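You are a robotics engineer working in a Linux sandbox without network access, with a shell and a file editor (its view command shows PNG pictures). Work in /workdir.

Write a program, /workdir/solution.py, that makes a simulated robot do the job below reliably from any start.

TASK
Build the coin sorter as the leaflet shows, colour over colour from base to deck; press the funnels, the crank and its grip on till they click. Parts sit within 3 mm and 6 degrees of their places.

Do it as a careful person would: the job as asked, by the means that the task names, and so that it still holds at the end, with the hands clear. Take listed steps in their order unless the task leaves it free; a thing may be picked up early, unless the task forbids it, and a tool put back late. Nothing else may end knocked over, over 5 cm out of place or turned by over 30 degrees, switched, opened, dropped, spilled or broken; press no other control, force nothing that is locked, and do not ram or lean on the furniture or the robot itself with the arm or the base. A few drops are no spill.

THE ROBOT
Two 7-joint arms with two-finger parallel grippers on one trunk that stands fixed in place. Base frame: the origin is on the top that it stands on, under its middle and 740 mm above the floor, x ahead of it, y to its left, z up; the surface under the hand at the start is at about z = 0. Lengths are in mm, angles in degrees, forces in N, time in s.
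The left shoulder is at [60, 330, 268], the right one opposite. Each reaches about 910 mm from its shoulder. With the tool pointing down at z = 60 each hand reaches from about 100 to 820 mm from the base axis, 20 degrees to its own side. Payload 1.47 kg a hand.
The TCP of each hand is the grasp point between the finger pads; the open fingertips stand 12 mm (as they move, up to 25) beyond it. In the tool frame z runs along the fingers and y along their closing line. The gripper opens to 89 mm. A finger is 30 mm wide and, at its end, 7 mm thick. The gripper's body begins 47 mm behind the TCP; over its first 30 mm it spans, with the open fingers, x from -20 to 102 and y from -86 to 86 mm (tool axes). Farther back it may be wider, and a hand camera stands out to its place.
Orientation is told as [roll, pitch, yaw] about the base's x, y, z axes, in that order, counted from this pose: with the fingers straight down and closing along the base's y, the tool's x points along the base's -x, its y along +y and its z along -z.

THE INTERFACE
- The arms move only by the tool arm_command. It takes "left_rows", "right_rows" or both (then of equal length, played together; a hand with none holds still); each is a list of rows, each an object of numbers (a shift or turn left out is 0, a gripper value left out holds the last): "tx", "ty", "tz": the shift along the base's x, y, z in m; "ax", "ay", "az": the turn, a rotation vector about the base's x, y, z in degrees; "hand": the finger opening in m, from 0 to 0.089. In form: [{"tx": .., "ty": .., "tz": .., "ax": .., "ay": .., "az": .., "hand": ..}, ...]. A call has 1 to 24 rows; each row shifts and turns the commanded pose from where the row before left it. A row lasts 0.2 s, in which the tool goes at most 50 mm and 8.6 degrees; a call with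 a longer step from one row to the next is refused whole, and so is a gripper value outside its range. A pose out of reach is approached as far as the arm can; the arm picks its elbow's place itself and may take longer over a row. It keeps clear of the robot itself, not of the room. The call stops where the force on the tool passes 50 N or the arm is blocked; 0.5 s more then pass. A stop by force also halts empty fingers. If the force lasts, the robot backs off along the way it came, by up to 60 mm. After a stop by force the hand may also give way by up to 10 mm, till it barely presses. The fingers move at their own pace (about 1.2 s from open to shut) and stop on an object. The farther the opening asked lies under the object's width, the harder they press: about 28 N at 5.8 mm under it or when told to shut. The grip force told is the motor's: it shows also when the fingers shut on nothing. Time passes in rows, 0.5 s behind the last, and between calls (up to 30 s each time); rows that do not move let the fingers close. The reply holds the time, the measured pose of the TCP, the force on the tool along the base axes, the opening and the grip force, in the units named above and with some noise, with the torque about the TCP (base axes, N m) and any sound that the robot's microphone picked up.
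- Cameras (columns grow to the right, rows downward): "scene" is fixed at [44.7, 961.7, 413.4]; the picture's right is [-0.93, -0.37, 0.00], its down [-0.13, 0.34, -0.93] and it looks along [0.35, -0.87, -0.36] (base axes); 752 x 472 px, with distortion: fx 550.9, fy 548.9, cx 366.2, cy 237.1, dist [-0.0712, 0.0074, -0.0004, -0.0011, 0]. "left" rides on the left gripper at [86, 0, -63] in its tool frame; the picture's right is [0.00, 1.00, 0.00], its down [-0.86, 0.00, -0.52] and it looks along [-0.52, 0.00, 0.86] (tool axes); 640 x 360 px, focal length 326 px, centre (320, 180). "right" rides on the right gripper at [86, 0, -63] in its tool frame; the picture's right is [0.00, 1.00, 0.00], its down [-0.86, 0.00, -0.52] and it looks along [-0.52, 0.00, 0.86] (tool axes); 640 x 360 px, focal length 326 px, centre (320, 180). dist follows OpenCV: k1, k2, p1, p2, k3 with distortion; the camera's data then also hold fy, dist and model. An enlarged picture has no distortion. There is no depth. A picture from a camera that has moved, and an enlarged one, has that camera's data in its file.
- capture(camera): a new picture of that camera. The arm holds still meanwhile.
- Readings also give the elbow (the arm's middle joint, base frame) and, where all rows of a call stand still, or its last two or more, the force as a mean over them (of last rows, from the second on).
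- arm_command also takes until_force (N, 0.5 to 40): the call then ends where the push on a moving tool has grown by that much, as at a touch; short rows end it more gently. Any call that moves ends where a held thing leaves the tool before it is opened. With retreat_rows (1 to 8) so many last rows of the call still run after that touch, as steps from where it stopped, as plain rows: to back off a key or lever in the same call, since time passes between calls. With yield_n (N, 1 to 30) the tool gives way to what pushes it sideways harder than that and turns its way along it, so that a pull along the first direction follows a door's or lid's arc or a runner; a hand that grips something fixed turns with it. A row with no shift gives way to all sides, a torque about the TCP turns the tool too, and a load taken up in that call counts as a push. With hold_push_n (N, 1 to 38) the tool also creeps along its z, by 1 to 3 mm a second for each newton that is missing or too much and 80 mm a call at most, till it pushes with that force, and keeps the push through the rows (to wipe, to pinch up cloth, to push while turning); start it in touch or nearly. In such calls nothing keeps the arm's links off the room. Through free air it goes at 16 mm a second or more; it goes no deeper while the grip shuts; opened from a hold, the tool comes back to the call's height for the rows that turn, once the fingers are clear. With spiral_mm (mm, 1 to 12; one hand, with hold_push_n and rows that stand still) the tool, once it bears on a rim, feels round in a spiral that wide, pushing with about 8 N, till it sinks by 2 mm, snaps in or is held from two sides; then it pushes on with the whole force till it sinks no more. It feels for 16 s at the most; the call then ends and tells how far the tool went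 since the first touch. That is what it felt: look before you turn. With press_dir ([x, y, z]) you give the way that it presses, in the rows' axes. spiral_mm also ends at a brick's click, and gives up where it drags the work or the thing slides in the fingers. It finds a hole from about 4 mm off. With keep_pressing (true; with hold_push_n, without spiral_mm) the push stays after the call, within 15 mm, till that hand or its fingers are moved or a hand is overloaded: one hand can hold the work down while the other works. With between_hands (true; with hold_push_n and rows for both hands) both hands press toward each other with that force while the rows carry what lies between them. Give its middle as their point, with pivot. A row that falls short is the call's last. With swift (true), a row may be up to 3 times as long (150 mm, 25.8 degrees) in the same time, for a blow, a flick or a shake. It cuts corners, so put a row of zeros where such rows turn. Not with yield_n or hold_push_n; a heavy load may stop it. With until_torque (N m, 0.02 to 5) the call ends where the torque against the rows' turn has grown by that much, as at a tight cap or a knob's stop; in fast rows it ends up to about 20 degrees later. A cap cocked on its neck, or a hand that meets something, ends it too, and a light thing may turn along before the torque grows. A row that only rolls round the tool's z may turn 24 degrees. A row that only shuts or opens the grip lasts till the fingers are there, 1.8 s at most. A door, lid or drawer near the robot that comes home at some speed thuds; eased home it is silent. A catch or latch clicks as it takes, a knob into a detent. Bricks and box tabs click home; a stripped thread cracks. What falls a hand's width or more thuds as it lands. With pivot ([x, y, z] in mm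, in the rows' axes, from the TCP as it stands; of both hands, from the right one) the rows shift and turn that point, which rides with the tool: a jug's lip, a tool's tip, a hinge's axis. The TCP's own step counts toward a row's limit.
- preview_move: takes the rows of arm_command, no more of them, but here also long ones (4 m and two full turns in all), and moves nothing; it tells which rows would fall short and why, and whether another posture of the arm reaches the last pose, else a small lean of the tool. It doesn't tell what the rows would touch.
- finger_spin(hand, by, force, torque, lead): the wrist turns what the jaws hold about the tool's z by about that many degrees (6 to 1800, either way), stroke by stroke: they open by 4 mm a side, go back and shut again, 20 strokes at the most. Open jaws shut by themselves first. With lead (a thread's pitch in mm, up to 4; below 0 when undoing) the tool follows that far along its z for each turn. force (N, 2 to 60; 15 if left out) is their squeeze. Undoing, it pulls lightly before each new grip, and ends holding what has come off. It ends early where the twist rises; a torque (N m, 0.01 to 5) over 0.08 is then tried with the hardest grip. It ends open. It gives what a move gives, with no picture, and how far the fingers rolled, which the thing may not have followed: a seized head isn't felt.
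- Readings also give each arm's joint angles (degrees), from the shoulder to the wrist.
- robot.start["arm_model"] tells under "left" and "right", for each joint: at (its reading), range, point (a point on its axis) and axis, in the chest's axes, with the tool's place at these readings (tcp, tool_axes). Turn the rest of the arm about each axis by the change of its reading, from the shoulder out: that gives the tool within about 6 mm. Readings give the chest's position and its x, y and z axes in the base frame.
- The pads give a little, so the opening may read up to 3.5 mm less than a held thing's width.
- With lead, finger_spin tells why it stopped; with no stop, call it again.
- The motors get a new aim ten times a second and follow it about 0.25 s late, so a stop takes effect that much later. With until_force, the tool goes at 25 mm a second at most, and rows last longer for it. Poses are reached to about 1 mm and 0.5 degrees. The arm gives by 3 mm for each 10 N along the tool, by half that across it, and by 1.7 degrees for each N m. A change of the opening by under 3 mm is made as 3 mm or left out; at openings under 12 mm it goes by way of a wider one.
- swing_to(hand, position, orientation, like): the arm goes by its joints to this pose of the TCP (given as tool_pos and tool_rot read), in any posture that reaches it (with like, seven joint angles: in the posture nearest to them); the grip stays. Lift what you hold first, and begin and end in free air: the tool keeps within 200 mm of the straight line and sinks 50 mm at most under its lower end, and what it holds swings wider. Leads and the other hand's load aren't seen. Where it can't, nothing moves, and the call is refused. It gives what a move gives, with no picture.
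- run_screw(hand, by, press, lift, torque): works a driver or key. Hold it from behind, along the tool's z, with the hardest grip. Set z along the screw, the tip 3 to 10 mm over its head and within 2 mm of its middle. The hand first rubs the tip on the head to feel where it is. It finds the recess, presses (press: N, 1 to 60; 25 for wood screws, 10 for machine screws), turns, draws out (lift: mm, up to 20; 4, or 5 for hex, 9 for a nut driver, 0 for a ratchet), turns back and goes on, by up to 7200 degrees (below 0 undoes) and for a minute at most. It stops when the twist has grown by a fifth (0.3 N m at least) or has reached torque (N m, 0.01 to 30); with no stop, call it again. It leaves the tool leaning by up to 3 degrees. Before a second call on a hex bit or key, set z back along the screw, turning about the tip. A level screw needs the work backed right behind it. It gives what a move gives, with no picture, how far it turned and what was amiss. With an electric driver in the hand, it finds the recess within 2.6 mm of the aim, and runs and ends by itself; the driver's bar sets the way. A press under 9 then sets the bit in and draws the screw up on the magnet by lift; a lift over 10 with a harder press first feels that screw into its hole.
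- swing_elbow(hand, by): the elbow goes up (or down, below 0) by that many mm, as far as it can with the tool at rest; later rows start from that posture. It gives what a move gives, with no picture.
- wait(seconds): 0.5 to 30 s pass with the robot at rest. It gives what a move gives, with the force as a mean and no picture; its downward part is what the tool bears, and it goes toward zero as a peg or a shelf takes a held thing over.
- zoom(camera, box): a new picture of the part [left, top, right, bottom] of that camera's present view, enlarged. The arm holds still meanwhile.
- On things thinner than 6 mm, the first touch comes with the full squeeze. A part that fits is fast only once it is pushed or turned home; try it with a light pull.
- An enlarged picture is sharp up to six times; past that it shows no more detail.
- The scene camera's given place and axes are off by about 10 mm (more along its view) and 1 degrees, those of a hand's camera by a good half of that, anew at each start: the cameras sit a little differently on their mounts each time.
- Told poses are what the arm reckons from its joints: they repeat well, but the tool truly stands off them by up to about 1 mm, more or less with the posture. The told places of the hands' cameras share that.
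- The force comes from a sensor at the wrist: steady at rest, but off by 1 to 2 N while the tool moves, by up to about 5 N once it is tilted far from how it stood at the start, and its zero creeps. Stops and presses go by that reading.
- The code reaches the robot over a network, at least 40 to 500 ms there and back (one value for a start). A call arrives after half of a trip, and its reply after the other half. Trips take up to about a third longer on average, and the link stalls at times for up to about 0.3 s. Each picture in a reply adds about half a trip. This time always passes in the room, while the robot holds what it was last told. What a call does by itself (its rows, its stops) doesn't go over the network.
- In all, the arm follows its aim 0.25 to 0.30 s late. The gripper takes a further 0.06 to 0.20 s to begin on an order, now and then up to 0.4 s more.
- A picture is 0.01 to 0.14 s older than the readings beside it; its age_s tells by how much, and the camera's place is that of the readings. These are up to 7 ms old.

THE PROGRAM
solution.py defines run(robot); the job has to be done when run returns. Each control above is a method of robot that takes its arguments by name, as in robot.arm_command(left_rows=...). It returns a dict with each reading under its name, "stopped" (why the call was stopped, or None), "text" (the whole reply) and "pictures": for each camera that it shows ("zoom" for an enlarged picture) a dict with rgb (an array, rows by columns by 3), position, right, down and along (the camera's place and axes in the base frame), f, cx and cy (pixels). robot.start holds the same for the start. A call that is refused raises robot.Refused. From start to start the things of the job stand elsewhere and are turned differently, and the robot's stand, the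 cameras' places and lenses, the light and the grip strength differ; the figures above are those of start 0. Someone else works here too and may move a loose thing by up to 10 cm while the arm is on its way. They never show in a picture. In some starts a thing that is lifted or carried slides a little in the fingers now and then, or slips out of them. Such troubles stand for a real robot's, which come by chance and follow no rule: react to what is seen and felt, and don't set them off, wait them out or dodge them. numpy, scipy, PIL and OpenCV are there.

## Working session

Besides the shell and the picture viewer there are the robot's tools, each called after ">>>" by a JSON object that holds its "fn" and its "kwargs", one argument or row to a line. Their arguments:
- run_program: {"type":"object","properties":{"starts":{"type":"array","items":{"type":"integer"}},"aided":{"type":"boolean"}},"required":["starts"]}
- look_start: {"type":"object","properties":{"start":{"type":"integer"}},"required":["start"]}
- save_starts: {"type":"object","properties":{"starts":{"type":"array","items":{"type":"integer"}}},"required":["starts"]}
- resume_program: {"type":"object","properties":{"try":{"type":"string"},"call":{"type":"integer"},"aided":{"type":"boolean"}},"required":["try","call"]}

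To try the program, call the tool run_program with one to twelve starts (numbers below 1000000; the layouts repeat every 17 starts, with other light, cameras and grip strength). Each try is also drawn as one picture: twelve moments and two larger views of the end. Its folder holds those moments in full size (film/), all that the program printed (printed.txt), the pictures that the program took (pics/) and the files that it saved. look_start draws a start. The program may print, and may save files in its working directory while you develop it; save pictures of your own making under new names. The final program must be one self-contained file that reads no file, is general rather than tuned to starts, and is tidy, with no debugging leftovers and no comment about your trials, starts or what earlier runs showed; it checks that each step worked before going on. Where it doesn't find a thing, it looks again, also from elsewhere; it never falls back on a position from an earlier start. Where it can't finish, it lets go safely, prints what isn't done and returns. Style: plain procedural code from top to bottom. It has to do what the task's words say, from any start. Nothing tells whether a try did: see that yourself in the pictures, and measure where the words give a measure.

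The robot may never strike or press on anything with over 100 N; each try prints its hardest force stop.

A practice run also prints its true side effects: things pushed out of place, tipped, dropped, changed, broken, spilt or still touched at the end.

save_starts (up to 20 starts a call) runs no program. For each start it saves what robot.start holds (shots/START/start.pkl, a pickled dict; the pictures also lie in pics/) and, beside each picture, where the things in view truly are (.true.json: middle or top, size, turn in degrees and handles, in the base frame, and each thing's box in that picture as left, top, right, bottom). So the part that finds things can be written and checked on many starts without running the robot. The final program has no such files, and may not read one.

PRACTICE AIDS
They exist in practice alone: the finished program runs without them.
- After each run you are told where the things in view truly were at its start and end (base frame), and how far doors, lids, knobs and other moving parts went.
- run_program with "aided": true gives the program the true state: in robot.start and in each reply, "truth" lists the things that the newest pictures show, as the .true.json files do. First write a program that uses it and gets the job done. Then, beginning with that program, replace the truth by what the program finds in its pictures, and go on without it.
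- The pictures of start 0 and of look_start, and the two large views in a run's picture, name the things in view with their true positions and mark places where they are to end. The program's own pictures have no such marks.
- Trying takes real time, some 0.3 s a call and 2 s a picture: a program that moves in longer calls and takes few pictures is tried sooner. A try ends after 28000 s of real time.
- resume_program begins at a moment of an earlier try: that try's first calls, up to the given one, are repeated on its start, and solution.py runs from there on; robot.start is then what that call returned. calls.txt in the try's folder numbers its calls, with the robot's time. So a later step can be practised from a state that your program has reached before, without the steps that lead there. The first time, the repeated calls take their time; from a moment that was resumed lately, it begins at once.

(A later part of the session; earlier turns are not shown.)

>>> {"fn": "run_program", "kwargs": {
  "starts": [204,205,207,208,209,210,212,213,214,215,217,218]
}}

```text
start 204: the program ran to its end; ended at 1571 s after 872 calls; force stops 0; side effects: none; picture: runs/019_start204/film.png
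truly, at the start (base frame, mm): sorter base middle [345.0, 90.0, 11.0], turned -90.0 degrees; dime sorting tube middle [360.0, -58.0, 40.0], turned 50.0 degrees; cent sorting tube middle [464.0, -150.0, 32.0], turned 115.0 degrees; nickel sorting tube middle [335.0, -284.0, 40.0], turned -90.0 degrees; quarter sorting tube middle [364.0, -124.0, 40.0], turned 73.0 degrees; sorter pillar middle [407.0, -86.0, 64.0], turned -90.0 degrees; sorter pillar middle [407.0, -152.0, 64.0], turned -90.0 degrees; sorter pillar middle [407.0, -218.0, 64.0], turned -90.0 degrees; sorter pillar middle [407.0, -284.0, 64.0], turned -90.0 degrees; sorting deck middle [430.0, 435.0, 37.0], turned -90.0 degrees; hopper ring middle [268.0, 293.0, 26.0], turned -90.0 degrees; star wheel middle [222.0, 480.0, 36.0], turned -18.0 degrees; dime funnel middle [257.0, -138.0, 21.0], turned -147.0 degrees; cent funnel middle [273.0, -282.0, 21.0], turned -18.0 degrees; nickel funnel middle [251.0, -64.0, 21.0], turned -166.0 degrees; quarter funnel middle [166.0, -239.0, 13.0], turned -166.0 degrees
truly, at the end (base frame, mm): sorter base middle [345.0, 90.0, 11.0], turned -90.0 degrees; cent sorting tube middle [315.0, 60.0, 41.0], turned 147.0 degrees; nickel sorting tube middle [375.0, 60.0, 41.0], turned -27.0 degrees; quarter sorting tube middle [375.0, 120.0, 41.0], turned 24.0 degrees; sorter pillar middle [418.0, 17.0, 64.0], turned -76.0 degrees; sorter pillar middle [418.0, 163.0, 64.0], turned -59.0 degrees; sorter pillar middle [272.0, 163.0, 64.0], turned -25.0 degrees; sorter pillar middle [272.0, 17.0, 64.0], turned -40.0 degrees; sorting deck middle [346.0, 90.0, 124.0], turned -90.0 degrees; hopper ring middle [346.0, 91.0, 131.0], turned -22.0 degrees; star wheel middle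 [346.0, 91.0, 141.0], turned 180.0 degrees; dime funnel middle [315.0, 120.0, 78.0], turned -170.0 degrees; cent funnel middle [315.0, 60.0, 78.0], turned 0.0 degrees; nickel funnel middle [375.0, 60.0, 78.0], turned -105.0 degrees; quarter funnel middle [375.0, 120.0, 78.0], turned 87.0 degrees; sorter crank middle [346.0, 69.0, 168.0], turned -91.0 degrees
Setback: the right hand was stopped on its way.
Setback: (test drop of the orange tube).
Setback: (test drop of the green funnel).
Setback: (test drop of the blue funnel).
Setback: (test drop of the orange funnel).
The coin sorter is built.

start 205: the program ran to its end; ended at 925 s after 465 calls; force stops 0; side effects: none; picture: runs/019_start205/film.png
truly, at the start (base frame, mm): sorter base middle [286.0, 31.0, 11.0], turned -169.0 degrees; dime sorting tube middle [355.0, -145.0, 40.0], turned -9.0 degrees; cent sorting tube middle [462.0, -158.0, 32.0], turned -5.0 degrees; nickel sorting tube middle [335.0, -334.0, 40.0], turned -90.0 degrees; quarter sorting tube middle [324.0, -228.0, 40.0], turned -24.0 degrees; sorter pillar middle [407.0, -136.0, 64.0], turned -90.0 degrees; sorter pillar middle [407.0, -202.0, 64.0], turned -90.0 degrees; sorter pillar middle [407.0, -268.0, 64.0], turned -90.0 degrees; sorter pillar middle [407.0, -334.0, 64.0], turned -90.0 degrees; sorting deck middle [430.0, 385.0, 37.0], turned -90.0 degrees; hopper ring middle [268.0, 243.0, 26.0], turned -90.0 degrees; star wheel middle [201.0, 380.0, 36.0], turned -5.0 degrees; dime funnel middle [263.0, -202.0, 21.0], turned -90.0 degrees; nickel funnel middle [213.0, -132.0, 18.0], turned -115.0 degrees; quarter funnel middle [247.0, -300.0, 21.0], turned -170.0 degrees; sorter crank middle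 [411.0, 231.0, 19.0], turned 107.0 degrees
truly, at the end (base frame, mm): sorter base middle [286.0, 31.0, 11.0], turned -169.0 degrees; dime sorting tube middle [309.0, 66.0, 41.0], turned 21.0 degrees; cent sorting tube middle [251.0, 54.0, 41.0], turned 4.0 degrees; nickel sorting tube middle [262.0, -4.0, 41.0], turned -37.0 degrees; quarter sorting tube middle [321.0, 8.0, 41.0], turned -3.0 degrees; sorter pillar middle [407.0, -136.0, 64.0], turned -90.0 degrees; sorter pillar middle [407.0, -202.0, 64.0], turned -90.0 degrees; sorter pillar middle [407.0, -268.0, 64.0], turned -90.0 degrees; sorter pillar middle [407.0, -334.0, 64.0], turned -90.0 degrees; sorting deck middle [430.0, 385.0, 37.0], turned -90.0 degrees; hopper ring middle [268.0, 243.0, 26.0], turned -90.0 degrees; star wheel middle [201.0, 380.0, 36.0], turned -5.0 degrees; dime funnel middle [309.0, 66.0, 78.0], turned 16.0 degrees; cent funnel middle [241.0, -208.0, 21.0], turned 51.0 degrees; nickel funnel middle [262.0, -4.0, 78.0], turned -1.0 degrees; quarter funnel middle [321.0, 8.0, 78.0], turned -50.0 degrees
Setback: (test drop of the red funnel).
Setback: (test drop of the blue funnel).
Setback: (test drop of the orange funnel).
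Setback: the red funnel cannot be reached.
Setback: the red funnel cannot be reached.
Setback: the red funnel cannot be reached.
Setback: the red funnel cannot be reached.
Setback: the red funnel cannot be reached.
Setback: the red funnel cannot be reached.
Setback: the red funnel cannot be reached.
Stopped: the red funnel could not be put in.
Not done: the red funnel is not in place; the pillar is not in place; the pillar is not in place; the pillar is not in place; the pillar is not in place; the deck is not in place; the hopper ring is not in place; the star wheel is not in place; the crank is not in place; the grip is not in place.

start 207: the program ran to its end; ended at 2227 s after 1156 calls; force stops 0; side effects: pressed on wallx- with the arm or base; picture: runs/019_start207/film.png
truly, at the start (base frame, mm): sorter base middle [222.0, 86.0, 11.0], turned -11.0 degrees; dime sorting tube middle [301.0, -253.0, 40.0], turned 25.0 degrees; cent sorting tube middle [297.0, -74.0, 40.0], turned -179.0 degrees; nickel sorting tube middle [413.0, -263.0, 32.0], turned -170.0 degrees; quarter sorting tube middle [285.0, -152.0, 40.0], turned -90.0 degrees; sorter pillar middle [357.0, -86.0, 64.0], turned -90.0 degrees; sorter pillar middle [357.0, -152.0, 64.0], turned -90.0 degrees; sorter pillar middle [357.0, -218.0, 64.0], turned -90.0 degrees; sorter pillar middle [357.0, -284.0, 64.0], turned -90.0 degrees; sorting deck middle [380.0, 435.0, 37.0], turned -90.0 degrees; hopper ring middle [218.0, 293.0, 26.0], turned -90.0 degrees; star wheel middle [210.0, 460.0, 36.0], turned -90.0 degrees; dime funnel middle [213.0, -152.0, 21.0], turned -90.0 degrees; cent funnel middle [236.0, -276.0, 21.0], turned -78.0 degrees; nickel funnel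 middle [184.0, -86.0, 21.0], turned 18.0 degrees; quarter funnel middle [15.0, -196.0, 13.0], turned 107.0 degrees
truly, at the end (base frame, mm): sorter base middle [222.0, 86.0, 11.0], turned -11.0 degrees; dime sorting tube middle [187.0, 63.0, 41.0], turned -73.0 degrees; cent sorting tube middle [246.0, 52.0, 41.0], turned -163.0 degrees; nickel sorting tube middle [257.0, 110.0, 41.0], turned -97.0 degrees; quarter sorting tube middle [198.0, 122.0, 41.0], turned -37.0 degrees; sorter pillar middle [357.0, -86.0, 64.0], turned -90.0 degrees; sorter pillar middle [357.0, -152.0, 64.0], turned -90.0 degrees; sorter pillar middle [357.0, -218.0, 64.0], turned -90.0 degrees; sorter pillar middle [357.0, -284.0, 64.0], turned -90.0 degrees; sorting deck middle [380.0, 435.0, 37.0], turned -90.0 degrees; hopper ring middle [218.0, 293.0, 26.0], turned -90.0 degrees; star wheel middle [210.0, 460.0, 36.0], turned -90.0 degrees; dime funnel middle [187.0, 63.0, 78.0], turned 87.0 degrees; cent funnel middle [269.0, -42.0, 23.0], turned -8.0 degrees; nickel funnel middle [257.0, 110.0, 78.0], turned 49.0 degrees; quarter funnel middle [198.0, 122.0, 78.0], turned 19.0 degrees
Setback: (test drop of the green tube).
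Setback: the green funnel does not lie as it did.
Setback: (test drop of the red funnel).
Setback: no camera can be brought to look there.
Setback: the left arm has no clear way.
Setback: the robot refused swing_to.
Setback: the robot refused swing_to.
Setback: the red funnel is not to be found.
Setback: (test drop of the orange funnel).
Setback: the right arm has no clear way.
Setback: the red funnel is not to be found.
Setback: (test drop of the green funnel).
Setback: the red funnel is not to be found.
Setback: the red funnel is not to be found.
Setback: the red funnel is not to be found.
Setback: the red funnel is not to be found.
Setback: the red funnel is not to be found.
Stopped: the red funnel could not be put in.
Not done: the red funnel is not in place; the pillar is not in place; the pillar is not in place; the pillar is not in place; the pillar is not in place; the deck is not in place; the hopper ring is not in place; the star wheel is not in place; the crank is not in place; the grip is not in place.

start 208: the program ran to its end; ended at 2952 s after 1279 calls; force stops 0; side effects: none; picture: runs/019_start208/film.png
truly, at the start (base frame, mm): sorter base middle [286.0, 139.0, 11.0], turned -98.0 degrees; dime sorting tube middle [337.0, -227.0, 40.0], turned 51.0 degrees; cent sorting tube middle [343.0, -7.0, 40.0], turned 11.0 degrees; nickel sorting tube middle [267.0, -49.0, 40.0], turned -155.0 degrees; quarter sorting tube middle [488.0, -147.0, 16.0], turned 86.0 degrees; sorter pillar middle [407.0, -36.0, 64.0], turned -90.0 degrees; sorter pillar middle [407.0, -102.0, 64.0], turned -90.0 degrees; sorter pillar middle [407.0, -168.0, 64.0], turned -90.0 degrees; sorter pillar middle [407.0, -234.0, 64.0], turned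 -90.0 degrees; sorting deck middle [430.0, 485.0, 37.0], turned -90.0 degrees; hopper ring middle [259.0, 351.0, 26.0], turned 173.0 degrees; star wheel middle [260.0, 510.0, 36.0], turned -90.0 degrees; dime funnel middle [263.0, -102.0, 21.0], turned -90.0 degrees; cent funnel middle [269.0, -187.0, 21.0], turned -10.0 degrees; nickel funnel middle [350.0, -99.0, 21.0], turned -55.0 degrees; sorter crank middle [376.0, 309.0, 19.0], turned 178.0 degrees
truly, at the end (base frame, mm): sorter base middle [286.0, 139.0, 11.0], turned -98.0 degrees; dime sorting tube middle [261.0, 172.0, 41.0], turned 115.0 degrees; cent sorting tube middle [253.0, 113.0, 41.0], turned 34.0 degrees; nickel sorting tube middle [312.0, 105.0, 41.0], turned -177.0 degrees; quarter sorting tube middle [320.0, 165.0, 41.0], turned -26.0 degrees; sorter pillar middle [224.0, 221.0, 64.0], turned -52.0 degrees; sorter pillar middle [349.0, 57.0, 64.0], turned -67.0 degrees; sorter pillar middle [205.0, 76.0, 64.0], turned -105.0 degrees; sorter pillar middle [611.0, -446.0, 9.0], turned -51.0 degrees; sorting deck middle [430.0, 485.0, 37.0], turned -90.0 degrees; hopper ring middle [259.0, 351.0, 26.0], turned 173.0 degrees; star wheel middle [260.0, 510.0, 36.0], turned -90.0 degrees; dime funnel middle [261.0, 172.0, 78.0], turned -74.0 degrees; cent funnel middle [253.0, 113.0, 78.0], turned 56.0 degrees; nickel funnel middle [312.0, 105.0, 78.0], turned 151.0 degrees; quarter funnel middle [320.0, 165.0, 78.0], turned -30.0 degrees
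Setback: the orange tube cannot be reached.
Setback: the red funnel does not lie as it did.
Setback: (test drop of the blue funnel).
Setback: (test drop of the pillar).
Setback: (test drop of the pillar).
Setback: the pillar is not to be found.
Setback: the pillar is not to be found.
Setback: the pillar is not to be found.
Setback: the pillar cannot be reached.
Setback: the pillar cannot be reached.
Setback: the pillar cannot be reached.
Setback: the pillar cannot be reached.
Stopped: the pillar could not be put in.
Not done: the pillar is not in place; the deck is not in place; the hopper ring is not in place; the star wheel is not in place; the crank is not in place; the grip is not in place.

start 209: the program ran to its end; ended at 1759 s after 963 calls; force stops 0; side effects: none; picture: runs/019_start209/film.png
truly, at the start (base frame, mm): sorter base middle [381.0, 35.0, 11.0], turned 106.0 degrees; dime sorting tube middle [495.0, -104.0, 13.0], turned 93.0 degrees; cent sorting tube middle [460.0, -214.0, 32.0], turned 146.0 degrees; nickel sorting tube middle [350.0, -265.0, 40.0], turned 110.0 degrees; quarter sorting tube middle [337.0, -204.0, 40.0], turned -91.0 degrees; sorter pillar middle [410.0, -139.0, 64.0], turned -91.0 degrees; sorter pillar middle [409.0, -205.0, 64.0], turned -91.0 degrees; sorter pillar middle [407.0, -271.0, 64.0], turned -91.0 degrees; sorter pillar middle [406.0, -337.0, 64.0], turned -91.0 degrees; sorting deck middle [424.0, 384.0, 37.0], turned -91.0 degrees; hopper ring middle [261.0, 243.0, 26.0], turned -91.0 degrees; star wheel middle [218.0, 438.0, 36.0], turned -30.0 degrees; dime funnel middle [345.0, -133.0, 21.0], turned 72.0 degrees; cent funnel middle [234.0, -350.0, 21.0], turned -147.0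 degrees; nickel funnel middle [236.0, -138.0, 21.0], turned 92.0 degrees; quarter funnel middle [251.0, -228.0, 21.0], turned -56.0 degrees
truly, at the end (base frame, mm): sorter base middle [381.0, 35.0, 11.0], turned 106.0 degrees; dime sorting tube middle [418.0, 15.0, 41.0], turned -103.0 degrees; cent sorting tube middle [401.0, 72.0, 41.0], turned -175.0 degrees; nickel sorting tube middle [344.0, 56.0, 41.0], turned 154.0 degrees; quarter sorting tube middle [360.0, -2.0, 41.0], turned -103.0 degrees; sorter pillar middle [472.0, -15.0, 64.0], turned 102.0 degrees; sorter pillar middle [291.0, 85.0, 64.0], turned -26.0 degrees; sorter pillar middle [431.0, 125.0, 64.0], turned -46.0 degrees; sorter pillar middle [331.0, -55.0, 64.0], turned -47.0 degrees; sorting deck middle [382.0, 35.0, 124.0], turned 106.0 degrees; hopper ring middle [381.0, 34.0, 131.0], turned 20.0 degrees; star wheel middle [382.0, 35.0, 141.0], turned 16.0 degrees; dime funnel middle [418.0, 15.0, 78.0], turned 100.0 degrees; cent funnel middle [401.0, 72.0, 78.0], turned 177.0 degrees; nickel funnel middle [344.0, 56.0, 78.0], turned -127.0 degrees; quarter funnel middle [360.0, -2.0, 78.0], turned 40.0 degrees
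Setback: the green tube cannot be reached.
Setback: (test drop of the pillar).
Setback: (test drop of the pillar).
Setback: (test drop of the deck).
Setback: (test drop of the star wheel).
Setback: the star wheel does not lie as it did.
Setback: (test drop of the crank).
Setback: the grip cannot be reached.
Setback: the grip cannot be reached.
Setback: the grip cannot be reached.
Setback: the grip cannot be reached.
Setback: the grip cannot be reached.
Setback: the grip cannot be reached.
Setback: the grip cannot be reached.
Setback: the grip cannot be reached.
Stopped: the grip could not be put in.
Not done: the grip is not in place.

start 210: the program ran to its end; ended at 966 s after 529 calls; force stops 0; side effects: none; picture: runs/019_start210/film.png
truly, at the start (base frame, mm): sorter base middle [344.0, 133.0, 11.0], turned -95.0 degrees; dime sorting tube middle [338.0, -221.0, 40.0], turned -143.0 degrees; cent sorting tube middle [357.0, -153.0, 40.0], turned -1.0 degrees; nickel sorting tube middle [491.0, -60.0, 14.0], turned -88.0 degrees; quarter sorting tube middle [207.0, -79.0, 32.0], turned 157.0 degrees; sorter pillar middle [407.0, -36.0, 64.0], turned -90.0 degrees; sorter pillar middle [407.0, -102.0, 64.0], turned -90.0 degrees; sorter pillar middle [407.0, -168.0, 64.0], turned -90.0 degrees; sorter pillar middle [407.0, -234.0, 64.0], turned -90.0 degrees; sorting deck middle [431.0, 498.0, 37.0], turned -91.0 degrees; hopper ring middle [266.0, 376.0, 26.0], turned -2.0 degrees; star wheel middle [242.0, 533.0, 36.0], turned 49.0 degrees; dime funnel middle [258.0, -14.0, 21.0], turned 95.0 degrees; nickel funnel middle [461.0, -235.0, 17.0], turned 14.0 degrees; quarter funnel middle [263.0, -168.0, 21.0], turned -90.0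 degrees; sorter crank middle [441.0, 360.0, 19.0], turned -61.0 degrees
truly, at the end (base frame, mm): sorter base middle [344.0, 133.0, 11.0], turned -95.0 degrees; dime sorting tube middle [317.0, 166.0, 41.0], turned -81.0 degrees; cent sorting tube middle [312.0, 106.0, 41.0], turned 40.0 degrees; nickel sorting tube middle [372.0, 101.0, 41.0], turned -5.0 degrees; quarter sorting tube middle [377.0, 160.0, 41.0], turned -165.0 degrees; sorter pillar middle [407.0, -37.0, 64.0], turned -90.0 degrees; sorter pillar middle [407.0, -103.0, 64.0], turned -90.0 degrees; sorter pillar middle [407.0, -169.0, 64.0], turned -90.0 degrees; sorter pillar middle [407.0, -235.0, 64.0], turned -90.0 degrees; sorting deck middle [431.0, 498.0, 37.0], turned -91.0 degrees; hopper ring middle [266.0, 376.0, 26.0], turned -2.0 degrees; star wheel middle [242.0, 533.0, 36.0], turned 49.0 degrees; dime funnel middle [290.0, 139.0, 40.0], turned 24.0 degrees; cent funnel middle [312.0, 106.0, 78.0], turned 110.0 degrees; nickel funnel middle [372.0, 101.0, 78.0], turned 116.0 degrees; quarter funnel middle [377.0, 160.0, 78.0], turned 97.0 degrees
Setback: the right arm was stopped on its way.
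Setback: (test drop of the blue tube).
Setback: (test drop of the green funnel).
Setback: the green funnel cannot be reached.
Setback: the green funnel cannot be reached.
Setback: (test drop of the blue funnel).
Setback: the green funnel cannot be reached.
Setback: the green funnel cannot be reached.
Setback: the green funnel cannot be reached.
Setback: the green funnel cannot be reached.
Setback: the green funnel cannot be reached.
Stopped: the green funnel could not be put in.
Not done: the green funnel is not in place; the pillar is not in place; the pillar is not in place; the pillar is not in place; the pillar is not in place; the deck is not in place; the hopper ring is not in place; the star wheel is not in place; the crank is not in place; the grip is not in place.

start 212: the program ran to its end; ended at 2848 s after 1289 calls; force stops 0; side effects: none; picture: runs/019_start212/film.png
truly, at the start (base frame, mm): sorter base middle [299.0, 146.0, 11.0], turned 99.0 degrees; dime sorting tube middle [343.0, -37.0, 40.0], turned 29.0 degrees; cent sorting tube middle [461.0, -12.0, 32.0], turned -147.0 degrees; nickel sorting tube middle [335.0, -234.0, 40.0], turned -90.0 degrees; quarter sorting tube middle [335.0, -102.0, 40.0], turned -90.0 degrees; sorter pillar middle [407.0, -36.0, 64.0], turned -90.0 degrees; sorter pillar middle [407.0, -102.0, 64.0], turned -90.0 degrees; sorter pillar middle [407.0, -168.0, 64.0], turned -90.0 degrees; sorter pillar middle [407.0, -234.0, 64.0], turned -90.0 degrees; sorting deck middle [430.0, 485.0, 37.0], turned -90.0 degrees; hopper ring middle [268.0, 343.0, 26.0], turned -90.0 degrees; star wheel middle [214.0, 531.0, 36.0], turned 115.0 degrees; dime funnel middle [263.0, -102.0, 21.0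], turned -90.0 degrees; cent funnel middle [264.0, -181.0, 21.0], turned 151.0 degrees; nickel funnel middle [243.0, -3.0, 21.0], turned 3.0 degrees; quarter funnel middle [148.0, -153.0, 13.0], turned 137.0 degrees
truly, at the end (base frame, mm): sorter base middle [299.0, 146.0, 11.0], turned 99.0 degrees; dime sorting tube middle [334.0, 121.0, 41.0], turned 42.0 degrees; cent sorting tube middle [325.0, 181.0, 41.0], turned -161.0 degrees; nickel sorting tube middle [265.0, 171.0, 41.0], turned -29.0 degrees; quarter sorting tube middle [275.0, 112.0, 41.0], turned -126.0 degrees; sorter pillar middle [535.0, -22.0, 9.0], turned -174.0 degrees; sorter pillar middle [216.0, 208.0, 64.0], turned -25.0 degrees; sorter pillar middle [361.0, 229.0, 64.0], turned -54.0 degrees; sorter pillar middle [382.0, 85.0, 64.0], turned -50.0 degrees; sorting deck middle [430.0, 485.0, 37.0], turned -90.0 degrees; hopper ring middle [268.0, 343.0, 26.0], turned -90.0 degrees; star wheel middle [214.0, 531.0, 36.0], turned 115.0 degrees; dime funnel middle [334.0, 121.0, 78.0], turned -51.0 degrees; cent funnel middle [325.0, 181.0, 78.0], turned -177.0 degrees; nickel funnel middle [265.0, 171.0, 78.0], turned 44.0 degrees; quarter funnel middle [275.0, 112.0, 78.0], turned 57.0 degrees
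Setback: (test drop of the pillar).
Setback: the pillar cannot be reached.
Setback: (test drop of the pillar).
Setback: the pillar is not to be found.
Setback: the pillar is not to be found.
Setback: the pillar cannot be reached.
Setback: the pillar cannot be reached.
Setback: the pillar cannot be reached.
Setback: the pillar cannot be reached.
Setback: the pillar cannot be reached.
Setback: the pillar cannot be reached.
Stopped: the pillar could not be put in.
Not done: the pillar is not in place; the deck is not in place; the hopper ring is not in place; the star wheel is not in place; the crank is not in place; the grip is not in place.

start 213: the program ran to its end; ended at 1067 s after 575 calls; force stops 0; side effects: none; picture: runs/019_start213/film.png
truly, at the start (base frame, mm): sorter base middle [282.0, 140.0, 11.0], turned -9.0 degrees; dime sorting tube middle [485.0, -198.0, 12.0], turned -89.0 degrees; cent sorting tube middle [462.0, -73.0, 32.0], turned 119.0 degrees; nickel sorting tube middle [302.0, -222.0, 40.0], turned 177.0 degrees; quarter sorting tube middle [347.0, -120.0, 40.0], turned 72.0 degrees; sorter pillar middle [407.0, -36.0, 64.0], turned -90.0 degrees; sorter pillar middle [407.0, -102.0, 64.0], turned -90.0 degrees; sorter pillar middle [407.0, -168.0, 64.0], turned -90.0 degrees; sorter pillar middle [407.0, -234.0, 64.0], turned -90.0 degrees; sorting deck middle [430.0, 485.0, 37.0], turned -90.0 degrees; hopper ring middle [268.0, 343.0, 26.0], turned -90.0 degrees; star wheel middle [236.0, 538.0, 36.0], turned -156.0 degrees; dime funnel middle [330.0, -34.0, 21.0], turned 37.0 degrees; cent funnel middle [142.0, -187.0, 13.0], turned -30.0 degrees; nickel funnel middle [205.0, -89.0, 13.0], turned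 42.0 degrees; quarter funnel middle [263.0, -168.0, 21.0], turned -90.0 degrees
truly, at the end (base frame, mm): sorter base middle [282.0, 140.0, 11.0], turned -9.0 degrees; dime sorting tube middle [248.0, 116.0, 41.0], turned -146.0 degrees; cent sorting tube middle [307.0, 106.0, 41.0], turned 145.0 degrees; nickel sorting tube middle [317.0, 165.0, 41.0], turned -131.0 degrees; quarter sorting tube middle [258.0, 175.0, 41.0], turned -142.0 degrees; sorter pillar middle [407.0, -36.0, 64.0], turned -90.0 degrees; sorter pillar middle [407.0, -102.0, 64.0], turned -90.0 degrees; sorter pillar middle [407.0, -168.0, 64.0], turned -90.0 degrees; sorter pillar middle [407.0, -234.0, 64.0], turned -90.0 degrees; sorting deck middle [430.0, 485.0, 37.0], turned -90.0 degrees; hopper ring middle [268.0, 343.0, 26.0], turned -90.0 degrees; star wheel middle [236.0, 538.0, 36.0], turned -156.0 degrees; dime funnel middle [248.0, 116.0, 78.0], turned 20.0 degrees; cent funnel middle [307.0, 106.0, 78.0], turned -106.0 degrees; nickel funnel middle [202.0, -23.0, 13.0], turned -66.0 degrees; quarter funnel middle [258.0, 175.0, 78.0], turned -63.0 degrees
Setback: the green tube cannot be reached.
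Setback: (test drop of the orange tube).
Setback: the green tube does not go in.
Setback: the orange tube does not go in.
Setback: (test drop of the green tube).
Setback: (test drop of the blue funnel).
Setback: the blue funnel cannot be reached.
Setback: the blue funnel cannot be reached.
Setback: the blue funnel cannot be reached.
Setback: the blue funnel cannot be reached.
Setback: the blue funnel cannot be reached.
Setback: the blue funnel cannot be reached.
Setback: the blue funnel cannot be reached.
Stopped: the blue funnel could not be put in.
Not done: the blue funnel is not in place; the pillar is not in place; the pillar is not in place; the pillar is not in place; the pillar is not in place; the deck is not in place; the hopper ring is not in place; the star wheel is not in place; the crank is not in place; the grip is not in place.

start 214: the program ran to its end; ended at 2716 s after 1301 calls; force stops 0; side effects: none; picture: runs/019_start214/film.png
truly, at the start (base frame, mm): sorter base middle [285.0, 136.0, 11.0], turned 83.0 degrees; dime sorting tube middle [335.0, -168.0, 40.0], turned -90.0 degrees; cent sorting tube middle [459.0, -127.0, 32.0], turned -149.0 degrees; nickel sorting tube middle [493.0, -209.0, 14.0], turned 86.0 degrees; quarter sorting tube middle [315.0, -114.0, 40.0], turned -96.0 degrees; sorter pillar middle [407.0, -36.0, 64.0], turned -90.0 degrees; sorter pillar middle [407.0, -102.0, 64.0], turned -90.0 degrees; sorter pillar middle [407.0, -168.0, 64.0], turned -90.0 degrees; sorter pillar middle [407.0, -234.0, 64.0], turned -90.0 degrees; sorting deck middle [430.0, 485.0, 37.0], turned -90.0 degrees; hopper ring middle [261.0, 370.0, 26.0], turned 88.0 degrees; star wheel middle [260.0,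 510.0, 36.0], turned -90.0 degrees; dime funnel middle [263.0, -102.0, 21.0], turned -90.0 degrees; cent funnel middle [82.0, -185.0, 13.0], turned -178.0 degrees; nickel funnel middle [240.0, -31.0, 21.0], turned -157.0 degrees; quarter funnel middle [240.0, -221.0, 21.0], turned 79.0 degrees
truly, at the end (base frame, mm): sorter base middle [285.0, 136.0, 11.0], turned 83.0 degrees; dime sorting tube middle [310.0, 108.0, 43.0], turned -51.0 degrees; cent sorting tube middle [319.0, 162.0, 41.0], turned -103.0 degrees; nickel sorting tube middle [259.0, 169.0, 41.0], turned -67.0 degrees; quarter sorting tube middle [252.0, 110.0, 41.0], turned -47.0 degrees; sorter pillar middle [367.0, 200.0, 64.0], turned -61.0 degrees; sorter pillar middle [350.0, -125.0, 21.0], turned -66.0 degrees; sorter pillar middle [304.0, 134.0, 110.0], turned -48.0 degrees; sorter pillar middle [204.0, 72.0, 64.0], turned -34.0 degrees; sorting deck middle [430.0, 485.0, 37.0], turned -90.0 degrees; hopper ring middle [261.0, 370.0, 26.0], turned 88.0 degrees; star wheel middle [260.0, 510.0, 36.0], turned -90.0 degrees; dime funnel middle [308.0, 114.0, 79.0], turned -97.0 degrees; cent funnel middle [319.0, 162.0, 78.0], turned -152.0 degrees; nickel funnel middle [259.0, 169.0, 78.0], turned -130.0 degrees; quarter funnel middle [252.0, 110.0, 78.0], turned -120.0 degrees
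Setback: the blue tube cannot be reached.
Setback: (test drop of the green funnel).
Setback: the red funnel does not lie as it did.
Setback: the green funnel does not go in.
Setback: the green funnel does not go in.
Setback: (test drop of the pillar).
Setback: (test drop of the pillar).
Setback: the pillar is not to be found.
Setback: the pillar cannot be reached.
Setback: the pillar is not to be found.
Setback: the pillar cannot be reached.
Setback: the pillar cannot be reached.
Setback: the pillar cannot be reached.
Setback: the pillar cannot be reached.
Setback: the pillar cannot be reached.
Setback: the pillar cannot be reached.
Setback: the pillar cannot be reached.
Setback: the pillar cannot be reached.
Setback: the pillar cannot be reached.
Setback: the pillar cannot be reached.
Setback: the pillar cannot be reached.
Stopped: the pillar could not be put in.
Not done: the pillar is not in place; the pillar is not in place; the deck is not in place; the hopper ring is not in place; the star wheel is not in place; the crank is not in place; the grip is not in place.

start 215: the program ran to its end; ended at 1292 s after 749 calls; force stops 0; side effects: none; picture: runs/019_start215/film.png
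truly, at the start (base frame, mm): sorter base middle [372.0, 144.0, 11.0], turned -82.0 degrees; dime sorting tube middle [314.0, -126.0, 40.0], turned 90.0 degrees; cent sorting tube middle [464.0, -215.0, 32.0], turned 75.0 degrees; nickel sorting tube middle [335.0, -234.0, 40.0], turned -90.0 degrees; quarter sorting tube middle [485.0, -58.0, 15.0], turned -92.0 degrees; sorter pillar middle [407.0, -36.0, 64.0], turned -90.0 degrees; sorter pillar middle [407.0, -102.0, 64.0], turned -90.0 degrees; sorter pillar middle [407.0, -168.0, 64.0], turned -90.0 degrees; sorter pillar middle [407.0, -234.0, 64.0], turned -90.0 degrees; sorting deck middle [430.0, 485.0, 37.0], turned -90.0 degrees; hopper ring middle [227.0, 371.0, 26.0], turned 91.0 degrees; star wheel middle [260.0, 510.0, 36.0], turned -90.0 degrees; dime funnel middle [263.0, -102.0, 21.0], turned -90.0 degrees; cent funnel middle [155.0, -215.0, 13.0], turned 72.0 degrees; nickel funnel middle [310.0, -10.0, 21.0], turned -104.0 degrees; quarter funnel middle [244.0, -168.0, 21.0], turned -120.0 degrees
truly, at the end (base frame, mm): sorter base middle [372.0, 144.0, 11.0], turned -82.0 degrees; dime sorting tube middle [338.0, 170.0, 41.0], turned 130.0 degrees; cent sorting tube middle [346.0, 111.0, 41.0], turned 114.0 degrees; nickel sorting tube middle [406.0, 119.0, 41.0], turned -40.0 degrees; quarter sorting tube middle [397.0, 178.0, 41.0], turned -175.0 degrees; sorter pillar middle [309.0, 62.0, 64.0], turned -81.0 degrees; sorter pillar middle [542.0, 66.0, 9.0], turned 9.0 degrees; sorter pillar middle [290.0, 207.0, 64.0], turned -50.0 degrees; sorter pillar middle [434.0, 227.0, 64.0], turned -154.0 degrees; sorting deck middle [430.0, 485.0, 37.0], turned -90.0 degrees; hopper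 ring middle [227.0, 371.0, 26.0], turned 91.0 degrees; star wheel middle [260.0, 510.0, 36.0], turned -90.0 degrees; dime funnel middle [338.0, 170.0, 78.0], turned -55.0 degrees; cent funnel middle [346.0, 111.0, 78.0], turned -22.0 degrees; nickel funnel middle [406.0, 119.0, 78.0], turned -84.0 degrees; quarter funnel middle [397.0, 178.0, 78.0], turned -79.0 degrees
Setback: the orange tube cannot be reached.
Setback: (test drop of the pillar).
Setback: (test drop of the pillar).
Setback: the pillar does not go in.
Setback: the pillar cannot be reached.
Setback: the pillar does not go in.
Setback: the pillar cannot be reached.
Setback: the pillar does not go in.
Setback: the pillar cannot be reached.
Setback: the pillar cannot be reached.
Setback: the pillar cannot be reached.
Setback: the pillar cannot be reached.
Setback: the pillar cannot be reached.
Stopped: the pillar could not be put in.
Not done: the pillar is not in place; the deck is not in place; the hopper ring is not in place; the star wheel is not in place; the crank is not in place; the grip is not in place.

start 217: the program ran to its end; ended at 1764 s after 882 calls; force stops 0; side effects: none; picture: runs/019_start217/film.png
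truly, at the start (base frame, mm): sorter base middle [290.0, 94.0, 11.0], turned -99.0 degrees; dime sorting tube middle [438.0, -233.0, 13.0], turned -92.0 degrees; cent sorting tube middle [222.0, -137.0, 40.0], turned 156.0 degrees; nickel sorting tube middle [310.0, -280.0, 40.0], turned -70.0 degrees; quarter sorting tube middle [414.0, -104.0, 32.0], turned 164.0 degrees; sorter pillar middle [357.0, -86.0, 64.0], turned -90.0 degrees; sorter pillar middle [357.0, -152.0, 64.0], turned -90.0 degrees; sorter pillar middle [357.0, -218.0, 64.0], turned -90.0 degrees; sorter pillar middle [357.0, -284.0, 64.0], turned -90.0 degrees; sorting deck middle [380.0, 435.0, 37.0], turned -90.0 degrees; hopper ring middle [218.0, 293.0, 26.0], turned -90.0 degrees; star wheel middle [190.0, 464.0, 36.0], turned 66.0 degrees; dime funnel middle [276.0, -196.0, 21.0], turned 111.0 degrees; cent funnel middle [62.0, -235.0, 13.0], turned 80.0 degrees; nickel funnel middle [160.0, -86.0, 17.0], turned 110.0 degrees; quarter funnel middle [229.0, -280.0, 21.0], turned -19.0 degrees
truly, at the end (base frame, mm): sorter base middle [290.0, 94.0, 11.0], turned -99.0 degrees; dime sorting tube middle [266.0, 128.0, 41.0], turned -26.0 degrees; cent sorting tube middle [256.0, 69.0, 41.0], turned -164.0 degrees; nickel sorting tube middle [316.0, 60.0, 41.0], turned 28.0 degrees; quarter sorting tube middle [325.0, 118.0, 41.0], turned -169.0 degrees; sorter pillar middle [207.0, 33.0, 64.0], turned -72.0 degrees; sorter pillar middle [472.0, 116.0, 9.0], turned -52.0 degrees; sorter pillar middle [230.0, 177.0, 64.0], turned -33.0 degrees; sorter pillar middle [351.0, 10.0, 64.0], turned -43.0 degrees; sorting deck middle [380.0, 435.0, 37.0], turned -90.0 degrees; hopper ring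 middle [218.0, 293.0, 26.0], turned -90.0 degrees; star wheel middle [190.0, 464.0, 36.0], turned 66.0 degrees; dime funnel middle [266.0, 128.0, 78.0], turned -177.0 degrees; cent funnel middle [256.0, 69.0, 78.0], turned 114.0 degrees; nickel funnel middle [316.0, 60.0, 78.0], turned 160.0 degrees; quarter funnel middle [325.0, 118.0, 78.0], turned -66.0 degrees
Setback: the fingers met something on their way to the red funnel.
Setback: no camera can be brought to look there.
Setback: no camera can be brought to look there.
Setback: the fingers met something on their way to the red funnel.
Setback: no camera can be brought to look there.
Setback: the right arm has no clear way.
Setback: the fingers met something on their way to the red funnel.
Setback: (test drop of the pillar).
Setback: the pillar is not to be found.
Setback: no camera can be brought to look there.
Setback: the pillar cannot be reached.
Setback: the pillar cannot be reached.
Setback: the pillar cannot be reached.
Setback: the pillar cannot be reached.
Setback: the pillar cannot be reached.
Setback: the pillar cannot be reached.
Stopped: the pillar could not be put in.
Not done: the pillar is not in place; the deck is not in place; the hopper ring is not in place; the star wheel is not in place; the crank is not in place; the grip is not in place.

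start 218: the program ran to its end; ended at 5169 s after 2087 calls; force stops 0; side effects: none; picture: runs/019_start218/film.png
truly, at the start (base frame, mm): sorter base middle [429.0, 128.0, 11.0], turned -79.0 degrees; dime sorting tube middle [335.0, -168.0, 40.0], turned -90.0 degrees; cent sorting tube middle [368.0, -53.0, 40.0], turned -172.0 degrees; nickel sorting tube middle [349.0, -229.0, 40.0], turned -98.0 degrees; quarter sorting tube middle [498.0, -268.0, 16.0], turned 89.0 degrees; sorter pillar middle [407.0, -36.0, 64.0], turned -90.0 degrees; sorter pillar middle [407.0, -102.0, 64.0], turned -90.0 degrees; sorter pillar middle [407.0, -168.0, 64.0], turned -90.0 degrees; sorter pillar middle [407.0, -234.0, 64.0], turned -90.0 degrees; sorting deck middle [430.0, 485.0, 37.0], turned -90.0 degrees; hopper ring middle [268.0, 343.0, 26.0], turned -90.0 degrees; star wheel middle [227.0, 501.0, 36.0], turned -150.0 degrees; dime funnel middle [206.0, -112.0, 13.0], turned -106.0 degrees; cent funnel middle [268.0, -217.0, 21.0], turned -154.0 degrees; nickel funnel middle [270.0, -17.0, 21.0], turned 5.0 degrees; quarter funnel middle [154.0, -188.0, 13.0], turned -44.0 degrees
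truly, at the end (base frame, mm): sorter base middle [429.0, 128.0, 11.0], turned -79.0 degrees; dime sorting tube middle [394.0, 152.0, 41.0], turned 39.0 degrees; cent sorting tube middle [405.0, 94.0, 41.0], turned -114.0 degrees; nickel sorting tube middle [464.0, 104.0, 41.0], turned -54.0 degrees; quarter sorting tube middle [453.0, 163.0, 41.0], turned 70.0 degrees; sorter pillar middle [344.0, 186.0, 64.0], turned -67.0 degrees; sorter pillar middle [514.0, 70.0, 64.0], turned -65.0 degrees; sorter pillar middle [371.0, 43.0, 64.0], turned -65.0 degrees; sorter pillar middle [488.0, 213.0, 64.0], turned -139.0 degrees; sorting deck middle [430.0, 127.0, 124.0], turned -79.0 degrees; hopper ring middle [430.0, 128.0, 131.0], turned -177.0 degrees; star wheel middle [430.0, 127.0, 141.0], turned 101.0 degrees; dime funnel middle [394.0, 152.0, 78.0], turned -65.0 degrees; cent funnel middle [405.0, 94.0, 78.0], turned -121.0 degrees; quarter funnel middle [453.0, 163.0, 78.0], turned -7.0 degrees; sorter crank middle [434.0, 105.0, 168.0], turned -79.0 degrees
Setback: the orange tube cannot be reached.
Setback: the orange tube does not lie as it did.
Setback: (test drop of the deck).
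Setback: (test drop of the hopper ring).
Setback: (test drop of the grip).
Setback: the grip is not to be found.
Setback: the grip is not to be found.
Setback: the grip is not to be found.
Setback: the grip is not to be found.
Setback: the grip is not to be found.
Setback: the grip is not to be found.
Setback: the grip is not to be found.
Stopped: the grip could not be put in.
Not done: the grip is not in place.
```

```bash
cd /workdir; ls; ls dev dev/src; wc -l dev/src/*.py; ls runs | tail -15
```

```text
__pycache__
dev
pics
runs
shots
solution.py
start0
dev:
build.sh
cal0.pkl
carve.py
collect.py
crop.py
drops.py
dv.py
ed.py
harness.py
kin.py
kin2.py
lib0.py
lib1.py
lib2.py
m1.py
m2.py
m3.py
meas.py
mont.py
mv.py
ortho.py
ovl.py
plot.py
rs.py
src
t1.py
t10.py
t11.py
t12.py
t13.py
t14.py
t15.py
t16.py
t17.py
t18.py
t19.py
t2.py
t20.py
t21.py
t22.py
t23.py
t24.py
t3.py
t4.py
t5.py
t6.py
t7.py
t8.py
t9.py
tr.py

dev/src:
a_shapes.py
b_arm.py
c_look.py
d_fit.py
e_find.py
f_survey.py
g_plan.py
h_handle.py
i_main.py
  301 dev/src/a_shapes.py
  358 dev/src/b_arm.py
   96 dev/src/c_look.py
  175 dev/src/d_fit.py
  236 dev/src/e_find.py
  165 dev/src/f_survey.py
  181 dev/src/g_plan.py
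  291 dev/src/h_handle.py
  236 dev/src/i_main.py
 2039 total
018_start116
018_start117
018_start118
019_start204
019_start205
019_start207
019_start208
019_start209
019_start210
019_start212
019_start213
019_start214
019_start215
019_start217
019_start218
```

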